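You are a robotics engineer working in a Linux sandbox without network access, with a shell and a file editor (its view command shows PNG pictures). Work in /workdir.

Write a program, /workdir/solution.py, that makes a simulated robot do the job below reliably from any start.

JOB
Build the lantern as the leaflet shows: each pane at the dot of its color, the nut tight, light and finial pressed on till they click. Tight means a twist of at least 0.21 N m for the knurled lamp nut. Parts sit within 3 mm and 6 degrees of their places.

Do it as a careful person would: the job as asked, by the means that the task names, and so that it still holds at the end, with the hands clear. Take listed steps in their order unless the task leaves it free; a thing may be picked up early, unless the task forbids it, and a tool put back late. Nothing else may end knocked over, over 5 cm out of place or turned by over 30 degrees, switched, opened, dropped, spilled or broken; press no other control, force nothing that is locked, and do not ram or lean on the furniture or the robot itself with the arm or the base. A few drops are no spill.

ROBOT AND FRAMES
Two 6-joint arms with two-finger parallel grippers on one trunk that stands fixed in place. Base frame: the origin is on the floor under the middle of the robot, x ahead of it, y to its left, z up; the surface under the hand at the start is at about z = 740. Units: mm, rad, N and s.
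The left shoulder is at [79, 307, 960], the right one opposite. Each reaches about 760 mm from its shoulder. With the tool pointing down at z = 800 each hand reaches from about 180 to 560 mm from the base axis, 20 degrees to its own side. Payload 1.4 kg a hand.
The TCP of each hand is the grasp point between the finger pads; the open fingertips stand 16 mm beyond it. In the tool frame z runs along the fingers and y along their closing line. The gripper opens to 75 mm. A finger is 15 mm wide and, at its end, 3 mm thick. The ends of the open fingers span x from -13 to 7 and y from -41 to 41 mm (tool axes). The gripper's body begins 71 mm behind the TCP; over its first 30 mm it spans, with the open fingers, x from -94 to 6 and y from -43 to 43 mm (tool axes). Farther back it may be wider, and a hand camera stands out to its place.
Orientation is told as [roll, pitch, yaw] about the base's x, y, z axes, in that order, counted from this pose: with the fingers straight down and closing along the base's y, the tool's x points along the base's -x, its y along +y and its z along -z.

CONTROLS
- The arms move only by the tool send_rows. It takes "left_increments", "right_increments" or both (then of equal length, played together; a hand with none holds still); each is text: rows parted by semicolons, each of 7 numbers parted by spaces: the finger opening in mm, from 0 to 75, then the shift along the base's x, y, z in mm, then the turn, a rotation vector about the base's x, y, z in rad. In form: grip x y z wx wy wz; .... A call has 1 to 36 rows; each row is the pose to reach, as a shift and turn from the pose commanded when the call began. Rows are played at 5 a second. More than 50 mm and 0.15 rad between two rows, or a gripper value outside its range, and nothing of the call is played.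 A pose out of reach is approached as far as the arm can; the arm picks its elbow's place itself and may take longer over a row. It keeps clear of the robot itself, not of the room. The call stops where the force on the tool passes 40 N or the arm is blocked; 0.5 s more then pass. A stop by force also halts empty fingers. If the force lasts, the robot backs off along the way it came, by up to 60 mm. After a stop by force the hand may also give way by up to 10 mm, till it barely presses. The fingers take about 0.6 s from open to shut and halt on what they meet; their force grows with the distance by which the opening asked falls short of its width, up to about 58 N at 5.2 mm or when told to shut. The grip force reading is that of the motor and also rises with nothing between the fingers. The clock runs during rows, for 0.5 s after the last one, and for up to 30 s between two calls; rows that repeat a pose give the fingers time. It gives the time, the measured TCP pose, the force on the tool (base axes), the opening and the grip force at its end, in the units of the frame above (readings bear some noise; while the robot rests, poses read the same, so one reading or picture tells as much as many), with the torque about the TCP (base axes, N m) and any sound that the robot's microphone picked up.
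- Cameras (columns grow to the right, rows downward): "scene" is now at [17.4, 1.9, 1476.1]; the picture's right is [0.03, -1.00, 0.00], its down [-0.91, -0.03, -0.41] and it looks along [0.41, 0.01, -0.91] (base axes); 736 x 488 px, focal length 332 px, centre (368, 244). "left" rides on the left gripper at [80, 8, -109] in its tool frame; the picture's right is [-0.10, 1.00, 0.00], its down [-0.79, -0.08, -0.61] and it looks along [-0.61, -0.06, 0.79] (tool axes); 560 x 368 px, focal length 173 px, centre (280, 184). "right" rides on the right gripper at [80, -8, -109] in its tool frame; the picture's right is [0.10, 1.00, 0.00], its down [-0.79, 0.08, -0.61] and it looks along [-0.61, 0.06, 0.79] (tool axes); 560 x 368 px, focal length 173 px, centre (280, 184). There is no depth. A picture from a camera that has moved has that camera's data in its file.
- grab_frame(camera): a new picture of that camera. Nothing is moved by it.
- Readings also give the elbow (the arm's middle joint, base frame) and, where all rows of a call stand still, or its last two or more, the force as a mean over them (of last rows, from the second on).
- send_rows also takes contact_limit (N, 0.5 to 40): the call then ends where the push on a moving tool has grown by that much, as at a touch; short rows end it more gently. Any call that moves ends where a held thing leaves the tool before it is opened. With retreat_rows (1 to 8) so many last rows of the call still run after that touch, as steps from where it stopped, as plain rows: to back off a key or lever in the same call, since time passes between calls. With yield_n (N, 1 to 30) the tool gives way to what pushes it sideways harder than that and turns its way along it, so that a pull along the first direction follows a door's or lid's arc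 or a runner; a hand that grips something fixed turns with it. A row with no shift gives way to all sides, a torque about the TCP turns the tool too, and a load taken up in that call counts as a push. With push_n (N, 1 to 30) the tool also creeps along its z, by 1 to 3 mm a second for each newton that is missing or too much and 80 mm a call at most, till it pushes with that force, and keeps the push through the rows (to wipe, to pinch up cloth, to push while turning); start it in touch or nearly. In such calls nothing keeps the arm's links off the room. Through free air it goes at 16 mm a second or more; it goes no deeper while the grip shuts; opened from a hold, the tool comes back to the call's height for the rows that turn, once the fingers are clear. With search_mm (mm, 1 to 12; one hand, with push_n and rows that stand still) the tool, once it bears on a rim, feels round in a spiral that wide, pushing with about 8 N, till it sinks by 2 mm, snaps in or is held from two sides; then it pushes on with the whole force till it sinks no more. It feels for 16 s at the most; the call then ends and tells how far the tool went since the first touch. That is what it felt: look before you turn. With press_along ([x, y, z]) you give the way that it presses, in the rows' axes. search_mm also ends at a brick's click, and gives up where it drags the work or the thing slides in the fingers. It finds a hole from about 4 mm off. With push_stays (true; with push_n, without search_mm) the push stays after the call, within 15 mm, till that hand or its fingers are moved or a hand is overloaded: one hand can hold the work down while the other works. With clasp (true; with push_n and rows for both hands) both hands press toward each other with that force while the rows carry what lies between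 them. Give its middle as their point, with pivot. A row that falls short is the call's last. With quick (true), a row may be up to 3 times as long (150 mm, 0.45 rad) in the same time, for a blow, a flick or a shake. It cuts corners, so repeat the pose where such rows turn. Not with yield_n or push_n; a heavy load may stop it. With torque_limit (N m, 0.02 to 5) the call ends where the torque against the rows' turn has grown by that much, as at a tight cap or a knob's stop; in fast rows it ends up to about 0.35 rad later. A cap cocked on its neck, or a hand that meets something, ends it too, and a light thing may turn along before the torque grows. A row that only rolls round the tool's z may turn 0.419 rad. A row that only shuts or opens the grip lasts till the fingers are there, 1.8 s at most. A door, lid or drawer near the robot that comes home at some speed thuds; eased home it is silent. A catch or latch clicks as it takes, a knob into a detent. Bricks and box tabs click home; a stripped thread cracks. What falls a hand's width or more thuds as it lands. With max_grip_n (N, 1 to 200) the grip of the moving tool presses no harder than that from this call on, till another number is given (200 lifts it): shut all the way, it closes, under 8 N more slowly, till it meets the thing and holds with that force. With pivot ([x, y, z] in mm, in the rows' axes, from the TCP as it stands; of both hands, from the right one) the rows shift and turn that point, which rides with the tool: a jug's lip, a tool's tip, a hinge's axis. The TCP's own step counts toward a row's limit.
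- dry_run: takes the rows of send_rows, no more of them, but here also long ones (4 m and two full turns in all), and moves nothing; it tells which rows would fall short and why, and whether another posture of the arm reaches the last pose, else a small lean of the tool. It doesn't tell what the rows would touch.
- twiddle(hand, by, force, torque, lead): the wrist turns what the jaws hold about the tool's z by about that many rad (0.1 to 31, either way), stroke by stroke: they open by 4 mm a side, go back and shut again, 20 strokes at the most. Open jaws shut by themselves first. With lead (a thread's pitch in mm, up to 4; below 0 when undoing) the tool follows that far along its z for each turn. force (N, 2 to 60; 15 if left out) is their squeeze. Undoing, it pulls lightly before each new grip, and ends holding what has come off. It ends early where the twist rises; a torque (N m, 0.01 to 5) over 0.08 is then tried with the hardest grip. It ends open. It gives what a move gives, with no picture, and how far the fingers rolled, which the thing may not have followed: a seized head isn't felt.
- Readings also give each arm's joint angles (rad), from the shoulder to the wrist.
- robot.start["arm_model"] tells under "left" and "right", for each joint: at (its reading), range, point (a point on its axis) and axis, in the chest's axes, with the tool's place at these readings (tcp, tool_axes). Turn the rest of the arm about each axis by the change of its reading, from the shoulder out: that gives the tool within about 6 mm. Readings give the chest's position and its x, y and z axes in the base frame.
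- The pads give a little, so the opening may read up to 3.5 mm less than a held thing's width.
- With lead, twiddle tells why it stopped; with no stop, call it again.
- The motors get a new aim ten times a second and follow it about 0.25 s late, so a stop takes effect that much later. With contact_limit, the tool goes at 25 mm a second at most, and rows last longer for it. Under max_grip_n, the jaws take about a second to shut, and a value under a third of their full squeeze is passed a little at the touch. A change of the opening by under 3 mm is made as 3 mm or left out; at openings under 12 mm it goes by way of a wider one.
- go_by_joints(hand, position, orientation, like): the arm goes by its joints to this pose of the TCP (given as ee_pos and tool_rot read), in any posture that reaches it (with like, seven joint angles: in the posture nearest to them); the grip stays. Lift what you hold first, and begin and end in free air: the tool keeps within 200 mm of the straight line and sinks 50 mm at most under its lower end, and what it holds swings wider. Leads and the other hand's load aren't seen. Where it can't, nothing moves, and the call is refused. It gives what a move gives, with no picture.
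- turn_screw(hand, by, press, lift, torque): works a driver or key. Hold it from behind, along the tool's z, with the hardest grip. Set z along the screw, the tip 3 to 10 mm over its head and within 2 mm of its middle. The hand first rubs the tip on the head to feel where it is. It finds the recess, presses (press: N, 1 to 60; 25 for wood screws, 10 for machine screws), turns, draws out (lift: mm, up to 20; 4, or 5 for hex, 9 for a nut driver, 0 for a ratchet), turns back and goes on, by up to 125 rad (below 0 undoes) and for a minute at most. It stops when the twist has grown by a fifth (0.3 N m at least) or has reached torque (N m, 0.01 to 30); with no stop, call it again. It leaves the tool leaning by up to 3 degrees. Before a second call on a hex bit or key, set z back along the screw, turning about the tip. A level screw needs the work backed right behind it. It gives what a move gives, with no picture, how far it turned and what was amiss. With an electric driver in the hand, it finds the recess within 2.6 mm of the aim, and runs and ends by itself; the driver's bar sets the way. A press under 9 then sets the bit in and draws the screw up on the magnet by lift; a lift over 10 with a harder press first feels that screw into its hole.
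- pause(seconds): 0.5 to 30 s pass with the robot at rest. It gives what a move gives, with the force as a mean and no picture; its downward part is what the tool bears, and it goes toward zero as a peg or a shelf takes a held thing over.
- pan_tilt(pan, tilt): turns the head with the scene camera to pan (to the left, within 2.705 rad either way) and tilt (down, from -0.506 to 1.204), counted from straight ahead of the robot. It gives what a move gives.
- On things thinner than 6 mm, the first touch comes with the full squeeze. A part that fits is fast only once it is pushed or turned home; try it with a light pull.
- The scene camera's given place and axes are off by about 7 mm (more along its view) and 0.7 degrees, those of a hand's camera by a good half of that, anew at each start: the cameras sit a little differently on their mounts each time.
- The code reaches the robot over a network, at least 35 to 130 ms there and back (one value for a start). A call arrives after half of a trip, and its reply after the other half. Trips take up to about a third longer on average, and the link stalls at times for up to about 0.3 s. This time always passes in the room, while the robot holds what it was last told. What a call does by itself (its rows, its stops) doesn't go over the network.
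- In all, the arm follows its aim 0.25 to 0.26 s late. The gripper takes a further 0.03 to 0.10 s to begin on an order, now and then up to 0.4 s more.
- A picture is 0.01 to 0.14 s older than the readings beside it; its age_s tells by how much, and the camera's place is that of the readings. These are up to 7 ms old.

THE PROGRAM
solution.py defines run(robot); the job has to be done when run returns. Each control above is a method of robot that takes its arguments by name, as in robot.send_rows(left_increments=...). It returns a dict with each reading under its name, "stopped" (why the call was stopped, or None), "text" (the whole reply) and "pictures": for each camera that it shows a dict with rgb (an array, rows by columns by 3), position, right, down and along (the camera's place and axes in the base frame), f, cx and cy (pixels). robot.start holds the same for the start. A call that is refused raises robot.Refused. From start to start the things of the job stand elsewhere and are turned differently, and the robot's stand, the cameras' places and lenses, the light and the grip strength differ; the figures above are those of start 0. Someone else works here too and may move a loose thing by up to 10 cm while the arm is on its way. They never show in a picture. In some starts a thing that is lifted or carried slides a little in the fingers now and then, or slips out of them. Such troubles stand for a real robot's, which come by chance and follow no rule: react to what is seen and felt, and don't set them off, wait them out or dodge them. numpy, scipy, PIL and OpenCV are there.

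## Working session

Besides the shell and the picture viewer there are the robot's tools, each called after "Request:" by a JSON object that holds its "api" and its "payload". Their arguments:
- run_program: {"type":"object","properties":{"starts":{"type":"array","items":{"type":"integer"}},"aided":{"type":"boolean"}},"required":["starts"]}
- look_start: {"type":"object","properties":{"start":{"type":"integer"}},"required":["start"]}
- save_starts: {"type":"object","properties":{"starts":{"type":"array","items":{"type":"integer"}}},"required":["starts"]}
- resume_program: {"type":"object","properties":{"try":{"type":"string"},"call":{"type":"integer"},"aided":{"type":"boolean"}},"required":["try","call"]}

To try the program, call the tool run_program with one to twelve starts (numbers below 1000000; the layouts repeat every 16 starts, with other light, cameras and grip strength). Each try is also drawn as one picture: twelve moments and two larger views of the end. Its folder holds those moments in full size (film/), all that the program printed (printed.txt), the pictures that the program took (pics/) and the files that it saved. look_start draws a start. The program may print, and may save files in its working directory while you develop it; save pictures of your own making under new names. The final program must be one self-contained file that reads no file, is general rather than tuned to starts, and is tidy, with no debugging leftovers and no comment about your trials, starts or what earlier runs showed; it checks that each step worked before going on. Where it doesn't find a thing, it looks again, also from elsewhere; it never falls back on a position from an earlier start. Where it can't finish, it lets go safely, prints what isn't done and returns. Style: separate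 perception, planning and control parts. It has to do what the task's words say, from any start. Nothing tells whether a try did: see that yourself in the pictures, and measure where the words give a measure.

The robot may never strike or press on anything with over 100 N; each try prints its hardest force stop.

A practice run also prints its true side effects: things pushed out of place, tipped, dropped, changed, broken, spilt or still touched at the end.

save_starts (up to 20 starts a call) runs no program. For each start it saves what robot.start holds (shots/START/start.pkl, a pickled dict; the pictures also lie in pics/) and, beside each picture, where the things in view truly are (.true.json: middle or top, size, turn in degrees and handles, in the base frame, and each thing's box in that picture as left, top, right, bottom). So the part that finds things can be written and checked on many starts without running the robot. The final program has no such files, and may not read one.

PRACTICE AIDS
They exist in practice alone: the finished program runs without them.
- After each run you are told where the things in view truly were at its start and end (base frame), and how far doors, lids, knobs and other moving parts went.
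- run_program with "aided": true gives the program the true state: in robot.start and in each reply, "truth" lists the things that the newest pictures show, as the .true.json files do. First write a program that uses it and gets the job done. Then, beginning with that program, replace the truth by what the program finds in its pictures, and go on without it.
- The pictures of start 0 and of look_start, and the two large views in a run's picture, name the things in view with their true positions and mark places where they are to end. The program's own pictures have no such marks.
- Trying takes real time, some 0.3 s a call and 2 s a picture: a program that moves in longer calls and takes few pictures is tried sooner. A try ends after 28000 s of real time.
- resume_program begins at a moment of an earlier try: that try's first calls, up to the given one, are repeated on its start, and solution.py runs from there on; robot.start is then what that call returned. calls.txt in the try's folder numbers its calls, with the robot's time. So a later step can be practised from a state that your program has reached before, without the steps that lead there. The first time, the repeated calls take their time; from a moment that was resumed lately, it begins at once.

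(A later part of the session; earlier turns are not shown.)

```bash
cd /workdir; cat dev/p6_plan.py
```

```text
# =============================================================================
# Planning, part 1: what is where, and free paths.
# =============================================================================

SPOTS = table_grid(20, (160, -560), (690, 500))


class World:
    """Everything the arms have to keep clear of."""

    FAR = 40.0
    BETWEEN_ARMS = 32.0
    NOBODY = np.zeros((0, 3)), np.zeros(0)

    def __init__(self, arms):
        self.arms = arms
        self.things = [Thing("stand", np.eye(4))]
        self.places = []
        self.bare = np.zeros(len(SPOTS), bool)
        self.mishaps = {arm: [] for arm in arms}

    def standing(self, ignore=()):
        """The things that are not in a hand."""
        held = [arm.load for arm in self.arms]
        return [thing for thing in self.things if thing not in held and thing not in ignore]

    def of_kind(self, kind):
        return [thing for thing in self.things if thing.kind == kind]

    def group(self, thing):
        """The fixture that the thing is or stands in, and all that stands in it."""
        fixture = thing.carrier or thing
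        return [fixture] + [other for other in self.standing() if other.carrier is fixture]

    def is_free(self, place):
        return not any(thing.place is place for thing in self.things)

    def is_filled(self, place):
        return any(thing.place is place and thing.seated and thing.dot == place.dot for thing in self.things)

    def other(self, arm):
        return next(candidate for candidate in self.arms if candidate is not arm)

    def clearance(self, points, ignore=()):
        return np.min([thing.shape.clearance(apply(inverse(thing.pose), points)) for thing in self.standing(ignore)], axis=0)

    def room(self, arm, angles, gap, load=None, ignore=(), others=None):
        """The least clearance of the arm at each set of joint angles.

        others are balls (centres, radii) that take the place of the other arm as it stands.
        """
        centres, radii = arm_balls(arm, angles, gap, load)
        gaps = np.minimum(centres[..., 2] - TABLE - radii, self.FAR)
        low, high = (centres - radii[:, None]).min(axis=(0, 1)), (centres + radii[:, None]).max(axis=(0, 1))
        for thing in self.standing(ignore):
            corners = apply(thing.pose, thing.shape.corners)
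            if np.any(corners.min(axis=0) > high + self.FAR) or np.any(corners.max(axis=0) < low - self.FAR):
                continue
            local = apply(inverse(thing.pose), centres)
            beyond = np.maximum(thing.shape.bounds[0] - local, local - thing.shape.bounds[1])
            boxed = np.linalg.norm(np.maximum(beyond, 0), axis=-1)
            near = boxed - radii < gaps
            if near.any():
                distance = np.maximum(thing.shape.clearance(local[near]), np.where(boxed > 0, boxed, -1e6)[near])
                gaps[near] = np.minimum(gaps[near], distance - np.broadcast_to(radii, near.shape)[near])
        room = np.minimum(gaps.min(axis=1), arm.model.linkage.body_clearance(angles) - 1)
        if others is None:
            other = self.other(arm)
            others = arm_balls(other, other.angles, other.gap, other.carried)
        points = others[0].reshape(-1, 3)
        sizes = np.broadcast_to(others[1] + self.BETWEEN_ARMS, others[0].shape[:-1]).ravel()
        near = np.all((points + sizes[:, None] > low - self.FAR) & (points - sizes[:, None] < high + self.FAR), axis=1)
        if near.any():
            room = np.minimum(room, [(cdist(pose, points[near]) - sizes[near] - radii[:, None]).min() for pose in centres])
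        return room


def move_all(group, motion):
    for thing in group:
        thing.pose = motion @ thing.pose


def arm_balls(arm, angles, gap, load=None):
    """Centres (poses x balls x 3) and radii of balls that fill the arm; load is (shape, pose in the tool)."""
    tool, joints = arm.model.chain(np.atleast_2d(angles))
    balls = Hand.balls(round(gap))
    if load:
        balls = np.vstack([balls, np.c_[apply(load[1], load[0].balls[:, :3]), load[0].balls[:, 3]]])
    hand = balls[:, :3] @ tool[:, :3, :3].transpose(0, 2, 1) + tool[:, None, :3, 3]
    root, shoulder, elbow, wrist, centre, _ = np.moveaxis(joints, 1, 0)
    outward = unit(np.cross(centre - wrist, np.cross(UP, shoulder - root)))
    forearm = [elbow + share * (wrist - elbow) for share in (0.0, 0.25, 0.5, 0.75, 1.0)]
    motor = [centre, (wrist + centre) / 2 + 45 * outward, centre + 50 * outward, centre + 78 * outward]
    return np.concatenate([hand, np.stack(forearm + motor, axis=1)], axis=1), np.r_[balls[:, 3], [50] * 5, 45, [40] * 3]


def column(pose, rise, spacing=15.0):
    """The pose and copies of it straight above, up to rise."""
    return np.array([shifted(pose, UP * z) for z in np.linspace(0, rise, math.ceil(rise / spacing) + 1)])


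def plan_route(world, arm, goal, gap, others=None, wanted=18.0):
    """Finely sampled legs of joint angles from where the arm is to the tool pose goal, or None.

    Away from its ends the route also keeps above small things that may have been moved unseen.
    """
    rng = np.random.default_rng(0)
    root = arm.model.linkage.root
    near = [via for end in (arm.pose, goal)
            for via in (*column(end, 210, 35)[1:], *(end @ frame(-UP * back) for back in (40, 90)))]
    far = [tool_pose(root + heading(turn) * rng.uniform(180, 480) + UP * rng.uniform(0, 170),
                     turn + rng.uniform(-1, 1), rng.uniform(0, 1.1)) for turn in arm.side * rng.uniform(-1.3, 1.1, 60)]
    nodes, margin = arm.model.joints(np.array([arm.pose, goal] + near + far))
    if margin[1] < 0:
        return None
    nodes[0], margin[:2] = arm.angles, 1.0
    tolls = np.where(np.arange(len(nodes)) < 2 + len(near), 45.0, 130.0)[margin > 0.08]
    nodes = nodes[margin > 0.08]

    def free(angles):
        centres, radii = arm_balls(arm, angles, gap, arm.carried)
        return np.c_[world.room(arm, angles, gap, arm.carried, others=others), (centres[..., 2] - radii).min(axis=1) - TABLE]

    room = free(nodes)
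    if room[1, 0] < 2:
        return None
    keep = (room[:, 0] > np.minimum(wanted, room[:2, 0].min() - 1)) | (np.arange(len(nodes)) < 2)
    nodes, room, tolls = nodes[keep], room[keep], tolls[keep]
    marks = np.c_[arm.model.tool(nodes)[:, :3, 3], 200 * nodes]
    cost, legs = cdist(marks, marks) + tolls + tolls[:, None], {}
    for _ in range(400):
        distance, previous = dijkstra(cost, indices=1, return_predecessors=True)
        if not np.isfinite(distance[0]):
            break
        stops = [0]
        while stops[-1] != 1:
            stops.append(previous[stops[-1]])
        for a, b in zip(stops, stops[1:]):
            if (a, b) not in legs:
                leg = np.linspace(nodes[a], nodes[b], math.ceil(length(marks[a] - marks[b]) / 22) + 5)
                off = cdist(arm.model.tool(leg)[:, :2, 3], marks[:2, :2])
                needed = (room[:2] - 2 + np.maximum(off - 3, 0)[..., None] * (0.2, 0.5)).min(axis=1)
                if np.any(free(leg) < np.minimum(needed, (wanted, 70))):
                    cost[a, b] = cost[b, a] = np.inf
                    break
                legs[a, b] = leg
        else:
            return [legs[pair] for pair in zip(stops, stops[1:])]
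    return None


def plan_routes(world, goals, gaps):
    """Routes for one or both arms, in an order in which they could go one after the other; or None."""
    for order in itertools.permutations(goals):
        routes, others = {}, None
        for arm in order:
            routes[arm] = plan_route(world, arm, goals[arm], gaps[arm], others)
            if routes[arm] is None:
                break
            others = arm_balls(arm, routes[arm][-1][-1], gaps[arm], arm.carried)
        else:
            return routes
    return None


def distances_between(first, second):
    """The clearance between two arms, for each pose of the one and each of the other; both are given as balls."""
    sizes = first[1][:, None] + second[1] + World.BETWEEN_ARMS
    return np.array([[(cdist(a, b) - sizes).min() for b in second[0]] for a in first[0]])


def least_delay(first, second):
    """By how many rows the second of two arms has to wait; each is given as the balls along its track."""
    gaps = distances_between(first, second)
    needed = min(15.0, gaps[-1].min(), gaps[:, 0].min())
    rows = np.arange(sum(gaps.shape))[:, None]
    for delay in range(len(gaps)):
        if gaps[np.clip(rows + (-2, -1, 0, 1), 0, len(gaps) - 1), np.clip(rows - delay, 0, gaps.shape[1] - 1)].min() >= needed:
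            return delay
    return len(gaps)


# =============================================================================
# Planning, part 2: grips, moves and viewpoints.
# =============================================================================

Grip = collections.namedtuple("Grip", "pose width cost")
Move = collections.namedtuple("Move", "cost arm thing grip tool place spin aim")
Strokes = collections.namedtuple("Strokes", "arm grip low high door")
NO_MOVE = Move(np.inf, *[None] * 7)
HOVER, SWING_GAP = 45.0, 58.0


def opening(grip):
    return min(grip.width + 22, Hand.OPEN)


def grip_at(kind, yaw, tilt, shift=(0, 0, 0), skew=0.0):
    """The pose of the tool in the part's axes."""
    handling = HANDLING[kind]
    return frame(UP * handling.height + shift, (skew, 0, 0)) @ tool_pose((0, 0, 0), yaw, tilt) \
        @ frame((0, 0, handling.beyond - Hand.LEVELS[0]))


@functools.lru_cache
def grips_of(kind, rough=False):
    handling = HANDLING[kind]
    return [Grip(grip_at(kind, way.yaw * DEG, tilt * DEG, way.shift, way.skew * DEG), way.width or handling.width,
                 way.cost + abs(abs(tilt) - 90 if rough else tilt - handling.tilt) / 40)
            for way in (ROUGH_WAYS if rough else WAYS).get(kind, [Way()])
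            for tilt in ([*range(-140, -30, 10), *range(40, 150, 10)] if rough else range(-120, 125, 5))]


def posture_cost(angles, margin):
    """Postures near a limit, with a twisted wrist, or far out or across are the less accurate ones."""
    cost = 4 * np.maximum(0, 0.35 - margin) + 0.15 * (angles[..., 4:] ** 2).sum(axis=-1)
    cost += np.maximum(0, angles[..., 1] - 0.6) + np.maximum(0, np.abs(angles[..., 0]) - 0.9)
    return np.where(margin > 0.08, cost, np.inf)


class Reach:
    """The ways for one arm to have a part at one pose, and to go straight up from there, in each of some grips.

    Ways that are like one in which the arm has had a mishap cost more.
    """

    def __init__(self, world, arm, thing, pose, rise, grips=None):
        self.world, self.arm, self.thing, self.pose, self.rise = world, arm, thing, pose, rise
        self.grips = grips or grips_of(thing.kind)
        turns = HANDLING[thing.kind].turns
        spins = np.array([upright((0, 0, 0), k * 2 * math.pi / turns) for k in range(turns)])
        self.tools = pose @ spins @ np.array([grip.pose for grip in self.grips])[:, None]
        angles, margin = arm.model.joints(np.stack([self.tools, frame(UP * rise) @ self.tools]))
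        slant = np.abs(self.tools[..., 2, 1])
        self.costs = posture_cost(angles[0], margin.min(axis=0)) + np.where(slant < 0.2, 20 * slant, np.inf)
        for mishap in world.mishaps[arm]:
            near = np.linalg.norm((self.tools - mishap)[..., :2, 3], axis=-1) < 25
            alike = (self.tools * mishap)[..., :3, :3].sum(axis=(-1, -2)) > 1 + 2 * math.cos(20 * DEG)
            self.costs += 0.8 * (near & alike)
        self.bounds = self.costs.min(axis=1)
        self.known = {}

    def best(self, index):
        """Cost and tool pose of the best way that is free in this grip."""
        if index not in self.known:
            self.known[index] = np.inf, None
            for turn in np.argsort(self.costs[index]):
                cost, tool = self.costs[index, turn], self.tools[index, turn]
                if cost >= min(self.known[index][0], 12):
                    break
                path = self.arm.model.joints(column(shifted(tool, UP * 4), self.rise - 4))[0]
                room = np.min([self.world.room(self.arm, path, gap, ignore=[self.thing], others=World.NOBODY)
                               for gap in (self.grips[index].width, opening(self.grips[index]))], axis=0)
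                cost += 0.1 * max(0, 14 - room[1:].min()) + 0.3 * max(0, 4 - room[0]) + 3 * self.hidden(tool)
                if room[0] > 2.5 and room[1:].min() > 3.5 and cost < self.known[index][0]:
                    self.known[index] = cost, tool
        return self.known[index]

    def hidden(self, tool):
        """The share of the part that things apart from its own fixture would hide from the hand's camera."""
        points, eye = apply(self.pose, self.thing.shape.inner), apply(tool, self.arm.model.mount()[:3, 3])
        others = [thing for thing in self.world.standing([self.thing]) if not thing.place and thing.kind not in RACKS]
        return np.mean([hidden_by(others, points, eye + UP * height) for height in (9, HOVER)])


def lift_for(thing):
    return max(HOVER, thing.place.entry + 20 if thing.place else 0)


def reaches(world, thing, pose, rise, grips=None):
    return [Reach(world, arm, thing, pose, rise, grips) for arm in world.arms]


def cheapest_move(picks, puts, place, limit=np.inf):
    """The best way, if it costs less than limit, to take a part as in one of the picks and set it down as in the puts."""
    puts = {put.arm: put for put in puts}
    costs = np.array([grip.cost for grip in picks[0].grips])
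    bounds = np.array([costs + pick.bounds + puts[pick.arm].bounds for pick in picks])
    best = NO_MOVE._replace(cost=limit)
    for which, index in zip(*np.unravel_index(np.argsort(bounds, axis=None), bounds.shape)):
        if bounds[which, index] >= best.cost:
            break
        pick = picks[which]
        grip, (cost, tool) = pick.grips[index], puts[pick.arm].best(index)
        cost += grip.cost
        if cost + pick.bounds[index] < best.cost and cost + pick.best(index)[0] < best.cost:
            best = Move(cost + pick.best(index)[0], pick.arm, pick.thing, grip, pick.best(index)[1],
                        place, inverse(place.pose) @ tool @ inverse(grip.pose), place)
    return best if best.arm else NO_MOVE


def table_places(world, thing, near, count=4):
    """Places on bare table for the part, in the ways it can rest there."""
    size = thing.shape.radius
    about = cdist(SPOTS, SPOTS) < size + 35
    free = (about & world.bare).sum(axis=1) >= 0.85 * about.sum(axis=1).max()
    free &= world.clearance(SPOTS + UP * 5, [thing]) > size + 45
    costs, places = np.where(free, np.linalg.norm((SPOTS - near)[:, :2], axis=1), np.inf), []
    rest, period = LOOKS[thing.kind][1][0]
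    while len(places) < count * max(1, period // 45) and np.isfinite(costs.min()):
        spot = SPOTS[costs.argmin()]
        costs[np.linalg.norm(SPOTS - spot, axis=1) < 90] = np.inf
        for yaw in np.arange(max(1, period // 45)) * 45 * DEG:
            pose = upright((0, 0, 0), yaw) @ rest
            places.append(Place(thing.kind, shifted(pose, spot - apply(pose, thing.shape.middle) * (1, 1, 0))))
    return places


def plan_move(world, things, places, spare):
    """The next move toward filling the places, the hardest one first.

    Where no arm can both take a part and set it in, it first goes to one of the spare places or onto the table,
    or at worst onto the table and from there to a spare place.
    """
    picks = {thing: reaches(world, thing, thing.pose, lift_for(thing)) for thing in things}
    options = []
    for place in places:
        fitting = [thing for thing in things if thing.dot == place.dot]
        puts = reaches(world, fitting[0], place.pose, place.entry + 25)
        options.append((cheapest_move([pick for thing in fitting for pick in picks[thing]], puts, place), place, puts, fitting))
    best, place, puts, fitting = max(options, key=lambda option: option[0].cost)
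    for thing in fitting:
        table = table_places(world, thing, (thing.middle + place.pose[:3, 3]) / 2) if best.cost > 6 else []
        for stages, rough, worth in ((spare, False, 3.0), (table, False, 6.0), (table, True, 30.0)):
            if best.cost > worth:
                takes = reaches(world, thing, thing.pose, lift_for(thing), grips_of(thing.kind, True)) if rough else picks[thing]
                best = staged_move(world, takes, [stage for stage in stages if stage is not place], puts, place, best)
        for stage in [] if best.arm else spare:
            best = staged_move(world, picks[thing], table, reaches(world, thing, stage.pose, stage.entry + 25), stage, best)
    return best


def staged_move(world, picks, stages, puts, place, best):
    """The first of two moves that bring a part to its place by way of one of the stages, if they beat the best so far."""
    thing = picks[0].thing
    grips = [grip for index, grip in enumerate(picks[0].grips) if stages and any(
        grip.cost + pick.bounds[index] < best.cost and pick.best(index)[1] is not None for pick in picks)]
    if grips:
        picks = reaches(world, thing, thing.pose, lift_for(thing), grips)
        for stage in stages:
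            first = cheapest_move(picks, reaches(world, thing, stage.pose, stage.entry + 25, grips), stage, best.cost - 1.5)
            if first.arm:
                onward = reaches(world, thing, stage.pose, max(HOVER, stage.entry + 20))
                cost = first.cost + 1.5 + cheapest_move(onward, puts, place, best.cost - first.cost - 1.5).cost
                best = first._replace(cost=cost, aim=place) if cost < best.cost else best
    return best


def plan_press(world, thing):
    """The most upright grip in which a hand can press on a part that stands in its place."""
    grips = [grip._replace(cost=4 * math.acos(-grip.pose[2, 2])) for grip in grips_of(thing.kind)]
    ways = reaches(world, thing, thing.pose, HOVER, grips)
    return cheapest_move(ways, ways, thing.place)


def plan_strokes(world, nut):
    """How the nut can be turned farthest in one go, or None."""
    headings, best = np.arange(-180, 181, 5) * DEG, (0.0, None)
    for arm, tilt in itertools.product(world.arms, range(15, 50, 5)):
        grip = grip_at("nut", 0.0, tilt * DEG, 1.5 * UP)
        tools = np.array([upright(nut.pose[:3, 3], a) @ grip for a in headings])
        angles, margin = arm.model.joints(tools)
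        free, above = margin > 0.1, arm.model.joints(frame(UP * HOVER) @ tools)[1]
        if free.any():
            free[free] = world.room(arm, angles[free], SWING_GAP, ignore=[nut], others=World.NOBODY) > 1.5
        ends = np.flatnonzero(np.diff(np.r_[0, free, 0])).reshape(-1, 2)
        for low, high in zip(headings[ends[:, 0]], headings[ends[:, 1] - 1]):
            spare = max(0.0, high - low - 205 * DEG) / 2
            merit = high - low - 2 * spare - abs(tilt - 20) * DEG
            doors = np.where((headings >= low) & (headings <= high), above, -1)
            if merit > best[0] and doors.max() > 0.08:
                best = merit, Strokes(arm, grip, low + spare, high - spare, headings[doors.argmax()])
    return best[1]


def viewpoints(world, arm, points, ray_cost, distances, downs, others=None):
    """Tool poses from which the hand's camera has the points in view, best first.

    ray_cost rates a direction of the line of sight; downs are the depressions (degrees) to try.
    """
    target, mount = points.mean(axis=0), arm.model.mount()
    line = target - (arm.pose @ mount)[:3, 3]
    rays, tools, costs, ray_of = [unit(line)], [arm.pose], [max(length(line), min(distances)) / 100 - 0.5], [0]
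    for turn, down in itertools.product(np.arange(-140, 141, 20) * DEG, np.array(downs) * DEG):
        rays.append(heading(turn) * math.cos(down) - UP * math.sin(down))
        for aside, above in itertools.product((-0.7, -0.35, 0.0, 0.35, 0.7), (0.15, 0.45)):
            tool = tool_pose((0, 0, 0), turn + aside, 53 * DEG - down + above)
            for distance in distances:
                tools.append(shifted(tool, target - rays[-1] * distance - tool[:3, :3] @ mount[:3, 3]))
                costs.append(distance / 100 + 0.3 * abs(aside))
                ray_of.append(len(rays) - 1)
    angles, margin = arm.model.joints(np.array(tools))
    usable = np.flatnonzero((margin > 0.08) & (np.array(costs) < max(distances) / 100 + 0.25))
    rated = {ray: ray_cost(rays[ray]) for ray in {ray_of[k] for k in usable}}
    costs = np.array(costs) + 4 * np.maximum(0, 0.25 - margin) + 0.2 * np.abs(angles - arm.angles).max(axis=1)
    for k in sorted(usable, key=lambda k: costs[k] + rated[ray_of[k]]):
        if np.isfinite(rated[ray_of[k]]) and in_view(arm, tools[k], points) \
                and world.room(arm, angles[k], arm.gap, arm.carried, others=others)[0] > 20:
            yield tools[k]


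def in_view(arm, tool, points):
    """Whether the points are in the hand camera's picture, and clear of its own fingers."""
    local = apply(inverse(tool @ arm.model.mount()), points)
    return np.all(np.abs(local[:, :2]) < local[:, 2:] * (1.3, 0.85)) and not np.any(
        Hand.shape(arm.side, round(arm.gap)).hides(apply(inverse(tool), points), arm.model.mount()[:3, 3], 3.0))


def watch_spots(world, arm, tool, place):
    """Where the other hand's camera best sees what the worker's own cannot: how far off the held part's tip is."""
    entering = shifted(tool, UP * (place.entry + 4))
    held = Thing(arm.load.kind, entering @ arm.in_tool)
    hand = Hand.shape(arm.side, round(arm.gap))
    things = world.standing() + [Thing("hand", entering @ frame((x, 0, 3)), hand) for x in (-4, 4)]
    tip = apply(held.pose, place.tip)
    depth = unit(tip - (entering @ arm.model.mount())[:3, 3])

    def ray_cost(ray):
        points, tangents = visible_edges([held], things, tip - ray * 170)
        weights = 1 / (1 + (np.linalg.norm(points - tip, axis=1) / 30) ** 2)
        gain = weights @ (unit(np.cross(ray, tangents)) @ depth) ** 2
        return -1.2 * math.log(gain) + abs(ray[2] + 0.45) if gain > 1.5 else np.inf

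    swept = arm_balls(arm, arm.model.joints(column(tool, max(place.entry + 25, HOVER), 40))[0], arm.gap + 20, arm.carried)
    points = tip + np.array(list(itertools.product((-12, 12), (-12, 12), (-35, 15))))
    return viewpoints(world, world.other(arm), points, ray_cost, (150, 190, 240, 300), (15, 28, 40, 55), swept)


def look_spots(world, arm, point):
    """Where the hand's camera has a close and free view down on a point."""
    def ray_cost(ray):
        return np.inf if hidden_by(world.standing(), point[None], point - ray * 250)[0] else abs(ray[2] + 0.85)

    points = point + np.array(list(itertools.product((-30, 30), (-30, 30), (0,))))
    return viewpoints(world, arm, points, ray_cost, (200, 260, 330), (40, 55, 70), World.NOBODY)


def calibration_spots(arm, base):
    """Poses in quite different postures, from which the hand's camera sees the base."""
    centre = base.pose[:3, 3]
    radial = azimuth(centre - arm.model.linkage.root)
    for back, up, aside, tilt in ((60, 236, 0, 25), (40, 226, -50, 25), (40, 226, 50, 25), (0, 226, 0, 45), (130, 216, 0, 5),
                                  (100, 166, -40, 30), (90, 136, -60, 15), (90, 136, 0, 45), (90, 136, 60, 15),
                                  (100, 166, 40, 30)):
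        tools = np.array([tool_pose(centre - heading(radial + aside * DEG / 2) * (back + more) + UP * up,
                                    radial + aside * DEG, tilt * DEG) for more in range(0, 140, 20)])
        yield tools[arm.model.joints(tools)[1] > 0.08]


def rest_pose(arm):
    return tool_pose((230, 400 * arm.side, 1030), 20 * DEG * arm.side, 25 * DEG)
```

```bash
cd /workdir; cat dev/p7_control.py dev/p9_job.py
```

```text
# =============================================================================
# Control, part 1: the link to the robot, and the arms.
# =============================================================================

class Trouble(Exception):
    """A step did not go as planned."""


class Link:
    """Passes calls to the robot and keeps its latest readings."""

    MOST_ROWS = 36

    def __init__(self, robot):
        self.robot, self.readings = robot, robot.start
        self.clicks = 0

    def call(self, control, **arguments):
        try:
            self.readings = getattr(self.robot, control)(**arguments)
        except self.robot.Refused as refusal:
            raise Trouble(f"{control} was refused: {refusal}") from refusal
        self.clicks += any(line.startswith("heard") and ("snap" in line or "click" in line)
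                           for line in self.readings["text"].splitlines())
        return self.readings

    def picture(self, camera):
        return View(self.robot.grab_frame(camera=camera)["pictures"][camera])

    def play(self, tracks, **options):
        """Play each arm's rows of grip and joint angles, as steps from its present pose; tells whether a limit ended it."""
        count, widest = max(map(len, tracks.values())), 0.149 * (3 if options.get("quick") else 1)
        tracks = {arm: track[np.minimum(np.arange(count), len(track) - 1)] for arm, track in tracks.items()}
        poses = {arm: np.concatenate([[arm.read_pose], arm.model.linkage.chain(track[:, 1:])[0]])
                 for arm, track in tracks.items()}
        done = 0
        while done < count:
            steps = {arm: increments(poses[arm][done:done + self.MOST_ROWS + 1], widest) for arm in tracks}
            taken, texts = min(map(len, steps.values())), {}
            for arm, track in tracks.items():
                rows = np.c_[track[done:done + taken, 0], steps[arm][:taken]]
                texts[arm.name + "_increments"] = ";".join(" ".join(f"{value:.4f}" for value in row) for row in rows)
                arm.grip = rows[-1, 0]
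            reply = self.call("send_rows", **texts, **options)
            done += taken
            for arm in tracks:
                if arm.load and not arm.holds:
                    raise Trouble(f"the {arm.load.kind} has left the {arm.name} hand")
            if reply["stopped"] and options.keys() & {"contact_limit", "torque_limit", "search_mm"}:
                return True
            if reply["stopped"]:
                raise Trouble(f"an arm was held up: {reply['stopped']}")
            if "out of reach" in reply["text"] and "push_n" not in options and any(
                    length((arm.read_pose - poses[arm][done])[:3, 3]) > 15 for arm in tracks):
                raise Trouble("an arm fell short of its aim")
        return False


def increments(poses, widest):
    """Steps from the first pose to the others, for as long as their turns differ by less than widest."""
    steps = [np.zeros(6)]
    for pose in poses[1:]:
        step = difference(pose, poses[0])
        if length(step[3:] - steps[-1][3:]) > math.pi:
            step[3:] -= 2 * math.pi * unit(step[3:])
        if len(steps) > 1 and length(step[3:] - steps[-1][3:]) > widest:
            break
        steps.append(step)
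    return np.array(steps[1:])


class Arm:
    """One arm. Poses are true ones as far as they are known; joint angles are as the motors read them."""

    LEAD = np.array([10, 14, 14, 26, 16, 16]) * 1e-3

    def __init__(self, link, name):
        self.link, self.name, self.side = link, name, SIDES[name]
        self.model = Calibration(self.side, link.readings["chest position"])
        self.grip = min(self.gap, Hand.OPEN)
        self.load, self.in_tool, self.width = None, None, 0.0
        self.drift = np.eye(4)

    def reading(self, key):
        return self.link.readings[f"{self.name}_{key}"]

    @property
    def read_pose(self):
        return frame(self.reading("ee_pos"), Rotation.from_euler("xyz", self.reading("tool_rot")).as_matrix() @ TOOL_DOWN)

    @property
    def angles(self):
        return self.model.linkage.joints(self.read_pose)[0]

    @property
    def pose(self):
        return self.model.tool(self.angles)

    @property
    def gap(self):
        return float(self.reading("finger_gap"))

    @property
    def holds(self):
        return self.gap > self.width - min(6.0, 0.7 * self.width)

    @property
    def carried(self):
        return (self.load.shape, self.in_tool) if self.load else None

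    @property
    def load_pose(self):
        """The held part's pose, put right by the drift that the latest pictures showed."""
        return self.drift @ self.pose @ self.in_tool

    def picture(self):
        view = self.link.picture(self.name)
        view.angles, view.tool = self.angles, self.pose
        view.pose = view.tool @ self.model.mount()
        view.blockers = [(Hand.shape(self.side, round(self.gap)), inverse(self.model.mount()), 1.5)]
        return view

    def track(self, rows, grip=None):
        return np.c_[np.full(len(rows), np.clip(self.grip if grip is None else grip, 0, Hand.OPEN)), rows]

    def send(self, rows, grip=None, **options):
        return self.link.play({self: self.track(rows, grip)}, **options)

    def still(self, count):
        return np.tile(self.angles, (count, 1))

    def paced(self, path, speed):
        """Rows that follow a finely sampled path of joint angles at speed (mm/s), easing in and out."""
        poses = self.model.linkage.chain(path)[0]
        steps = np.array([difference(b, a) for a, b in zip(poses, poses[1:])])
        turns = np.maximum(np.linalg.norm(steps[:, 3:], axis=1), np.abs(np.diff(path, axis=0)).max(axis=1))
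        progress = np.r_[0, np.cumsum(np.maximum(np.linalg.norm(steps[:, :3], axis=1) * 5 / speed, turns / 0.135) + 1e-9)]
        pace = np.ones(math.ceil(progress[-1]))
        if len(pace) > 2:
            pace = np.r_[0.4, pace[1:], 0.6, 0.25]
        marks = np.cumsum(pace) / pace.sum() * progress[-1]
        return np.column_stack([np.interp(marks, progress, joint) for joint in path.T])

    def rows(self, legs, speed, land=False):
        """Rows along the legs. To land is to end from above, each joint always from the same side,
        so that its friction repeats and the next step can make up for it."""
        there = legs[-1][-1]
        way, ending = np.zeros(6), [0.0]
        if land:
            way = self.model.joints(shifted(self.model.tool(there), UP * 8))[0] - there
            way, ending = np.copysign(np.maximum(np.abs(way), self.LEAD), way + 1e-3), [1, 1, 0.6, 0.25, 0, 0, 0]
        legs = legs[:-1] + [legs[-1] + np.linspace(0, 1, len(legs[-1]))[:, None] * way]
        return np.vstack([self.paced(leg, speed) for leg in legs] + [there + np.outer(ending, way)])

    def line_to(self, target):
        path, margin = self.model.joints(straight_line(self.pose, target))
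        if margin[1:].min() < min(0.0, margin[0]):
            raise Trouble(f"the {self.name} arm cannot go straight there")
        return [path]

    def open(self, gap):
        self.load = None
        self.send(self.still(2), gap)

    def rise(self, height, speed=90.0, **options):
        """Go straight up, as far as the arm reaches; tells whether a limit ended it."""
        path, margin = self.model.joints(column(self.pose, height, 5))
        path = np.vstack([path[:1], path[:np.argmin(np.r_[margin, -1] > min(0.02, margin[0] - 0.005))]])
        return self.send(self.rows([path], speed), **options)

    def lower(self, depth):
        """Go straight down by depth, very slowly at first, as far as the arm reaches and nothing is in the way."""
        if depth > 0:
            drops = np.r_[1.5, 3.2, 5.0, 7.0, np.arange(10, depth - 4, 5), depth - 3, depth - 1, depth]
            rows, margin = self.model.joints(np.array([shifted(self.pose, -UP * drop) for drop in np.unique(drops.clip(0, depth))]))
            if margin[0] < 0:
                raise Trouble(f"the {self.name} arm cannot go straight down")
            self.send(rows[:np.argmin(np.r_[margin, -1] >= 0)], contact_limit=10)

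    def come_down(self, target):
        self.send(self.rows(self.line_to(target), 100.0, land=True))

    def ease(self):
        """Take the push off a hand that has come to rest on something."""
        push = self.reading("wrist_force")[2]
        if push > 14:
            note('ease', push)
            self.rise(push / 10)

    def settle(self, target, point, tolerance, tries=6):
        """Come down again and again till a point of the tool is that near its place, seen from above."""
        for attempt in range(tries):
            self.come_down(nudged(self.pose, difference(target, self.pose) * (1.0 if attempt < 2 else 0.6)))
            miss = apply(self.pose, point) - apply(target, point)
            note('   settle', miss)
            if length(miss[:2]) < tolerance * (1 + attempt / tries) and abs(miss[2]) < 1.5:
                break

    def pushing(self, force):
        """Options with which the tool creeps truly downward till it pushes with that force."""
        here, below = self.model.linkage.chain(self.model.joints(np.array([self.pose, shifted(self.pose, -UP)]))[0])[0]
        return {"push_n": force, "press_along": unit((below - here)[:3, 3]).round(4).tolist()}

    def press(self, forces, clicks):
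        """Push down with each force in turn for as long as the tool sinks, till the link has heard more than so many clicks."""
        for force in forces:
            for _ in range(4):
                if self.link.clicks > clicks:
                    return
                before = self.pose[2, 3]
                self.send(self.still(6), **self.pushing(force))
                note('   press', force, self.pose[2, 3] - before, brief(self))
                if before - self.pose[2, 3] < 3:
                    break


# =============================================================================
# The job.
# =============================================================================

class Job:
    """Builds the lantern step by step, and gets over what goes wrong on the way."""

    PATIENCE = 6

    def __init__(self, robot):
        self.link = Link(robot)
        self.world = World([Arm(self.link, name) for name in SIDES])
        self.mover = Mover(self.link, self.world)
        self.scout = Scout(self.link, self.world, self.mover)
        self.fitter = Fitter(self.link, self.world, self.mover)
        self.steps, self.nut_tight = [], False
        self.move = NO_MOVE

    def prepare(self):
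        self.steps = leaflet_steps(self.scout.survey())
        self.world.places += [place for places in self.steps for place in places]

    def build(self):
        for places in self.steps:
            for count in range(1, len(places) + 1):
                self.persist(self.fill, places, count)
            if places[0].kind == "nut":
                self.persist(self.tighten, places)
            print(f"done: {places[0].kind}")

    def persist(self, work, *arguments):
        """Do a piece of work; after a trouble, draw back and go on from how things then stand."""
        for attempt in range(self.PATIENCE):
            try:
                if attempt:
                    self.draw_back()
                return work(*arguments)
            except Trouble as trouble:
                note('TROUBLE', trouble)
                checkpoint(self, 'trouble')
                print(f"trouble: {trouble}")
        raise Trouble("too many troubles at one step")

    def draw_back(self):
        """Lift the working hand clear, find what got lost, and put down what is still held."""
        world, arm = self.world, self.move.arm
        if arm:
            world.mishaps[arm].append(arm.pose)
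            self.fitter.withdraw(self.move)
        for thing in world.standing():
            if not thing.sure and thing.kind != "finial":
                self.scout.look_again(thing)
        if arm and arm.load:
            self.put_aside(arm)

    def put_aside(self, arm):
        """Set the held part in a rack or on the table, to take it anew."""
        world, thing = self.world, arm.load
        racks = [place for place in world.places
                 if place.kind == thing.kind and place.carrier.kind in RACKS and world.is_free(place)]
        for place in racks + table_places(world, thing, arm.pose[:3, 3]):
            tool = Reach(world, arm, thing, place.pose, place.entry + 25, [self.move.grip]).best(0)[1]
            if tool is not None:
                self.move = self.move._replace(place=place, spin=inverse(place.pose) @ tool @ inverse(self.move.grip.pose))
                return self.fitter.put(self.move)
        raise Trouble(f"there is no room to put the {thing.kind} down")

    def fill(self, places, count):
        """Move parts till so many of the places are filled."""
        for _ in range(6):
            if sum(map(self.world.is_filled, places)) >= count:
                return
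            checkpoint(self)
            self.move, action = self.next_move(places)
            note('MOVE', action.__name__, self.move.thing.kind, self.move.arm.name, self.move.cost, 'tilt', math.acos(-self.move.grip.pose[2, 2]) / DEG,
                 'from', self.move.thing.pose[:3, 3], 'to', self.move.place.pose[:3, 3], 'stage' * (self.move.place is not self.move.aim), 'clock', self.link.readings.get('clock'))
            action(self.move)
        raise Trouble(f"the {places[0].kind} does not get to its place")

    def next_move(self, places):
        """What to do next toward filling these places: a move, and the skill that makes it."""
        world, kind = self.world, places[0].kind
        for thing in world.of_kind(kind):
            if not thing.sure:
                self.scout.look_again(thing)
        wanted = [place for place in places if not world.is_filled(place)]
        things = [thing for thing in world.of_kind(kind) if thing.place in wanted or thing.place not in places]
        astray = [thing for thing in things if thing.place in places]
        if self.move.aim in wanted and self.move.thing.place is self.move.place is not self.move.aim:
            things, wanted = [self.move.thing], [self.move.aim]
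        elif astray:
            thing, things = astray[0], astray[:1]
            if thing.dot == thing.place.dot and thing.presses < 1 + HANDLING[kind].clicks \
                    and (thing.pose - thing.place.pose)[2, 3] < thing.place.safe and (move := plan_press(world, thing)).arm:
                return move, self.fitter.press_home
        wanted = [place for place in wanted if any(thing.dot == place.dot and (thing.place is place or world.is_free(place))
                                                   for thing in things)]
        spare = [place for place in world.places if place.kind == kind and world.is_free(place)]
        move = plan_move(world, things, wanted, spare) if wanted else NO_MOVE
        if not move.arm:
            raise Trouble(f"no hand can bring a {kind} to its place")
        return move, self.fitter.carry

    def tighten(self, places):
        self.fill(places, 1)
        checkpoint(self)
        screwer = Screwer(self.world, self.mover, self.world.of_kind("nut")[0])
        self.move = NO_MOVE._replace(arm=screwer.arm)
        screwer.screw_home()
        self.nut_tight = True

    def finish(self):
        """Let go of whatever is held, take the hands away, and say what is not done."""
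        undone = [place.kind for places in self.steps for place in places if not self.world.is_filled(place)]
        undone += ["tightening the nut"] * (not self.nut_tight) if self.steps else ["everything"]
        for ending in (self.draw_back, self.let_go, self.mover.rest) if undone else (self.mover.rest,):
            try:
                ending()
            except Trouble as trouble:
                print(f"trouble: {trouble}")
        print("not done: " + ", ".join(undone) if undone else "the lantern is built")

    def let_go(self):
        """Lower what could not be put aside till it touches, and open the hand."""
        for arm in self.world.arms:
            if arm.load:
                arm.lower(apply(arm.load_pose, arm.load.shape.corners)[:, 2].min() - TABLE + 3)
                arm.open(arm.gap + 16)
                arm.rise(2 * HOVER)


def run(robot):
    job = Job(robot)
    try:
        job.prepare()
        job.build()
    except Exception as error:
        print(f"stopped: {error}")
    job.finish()
```

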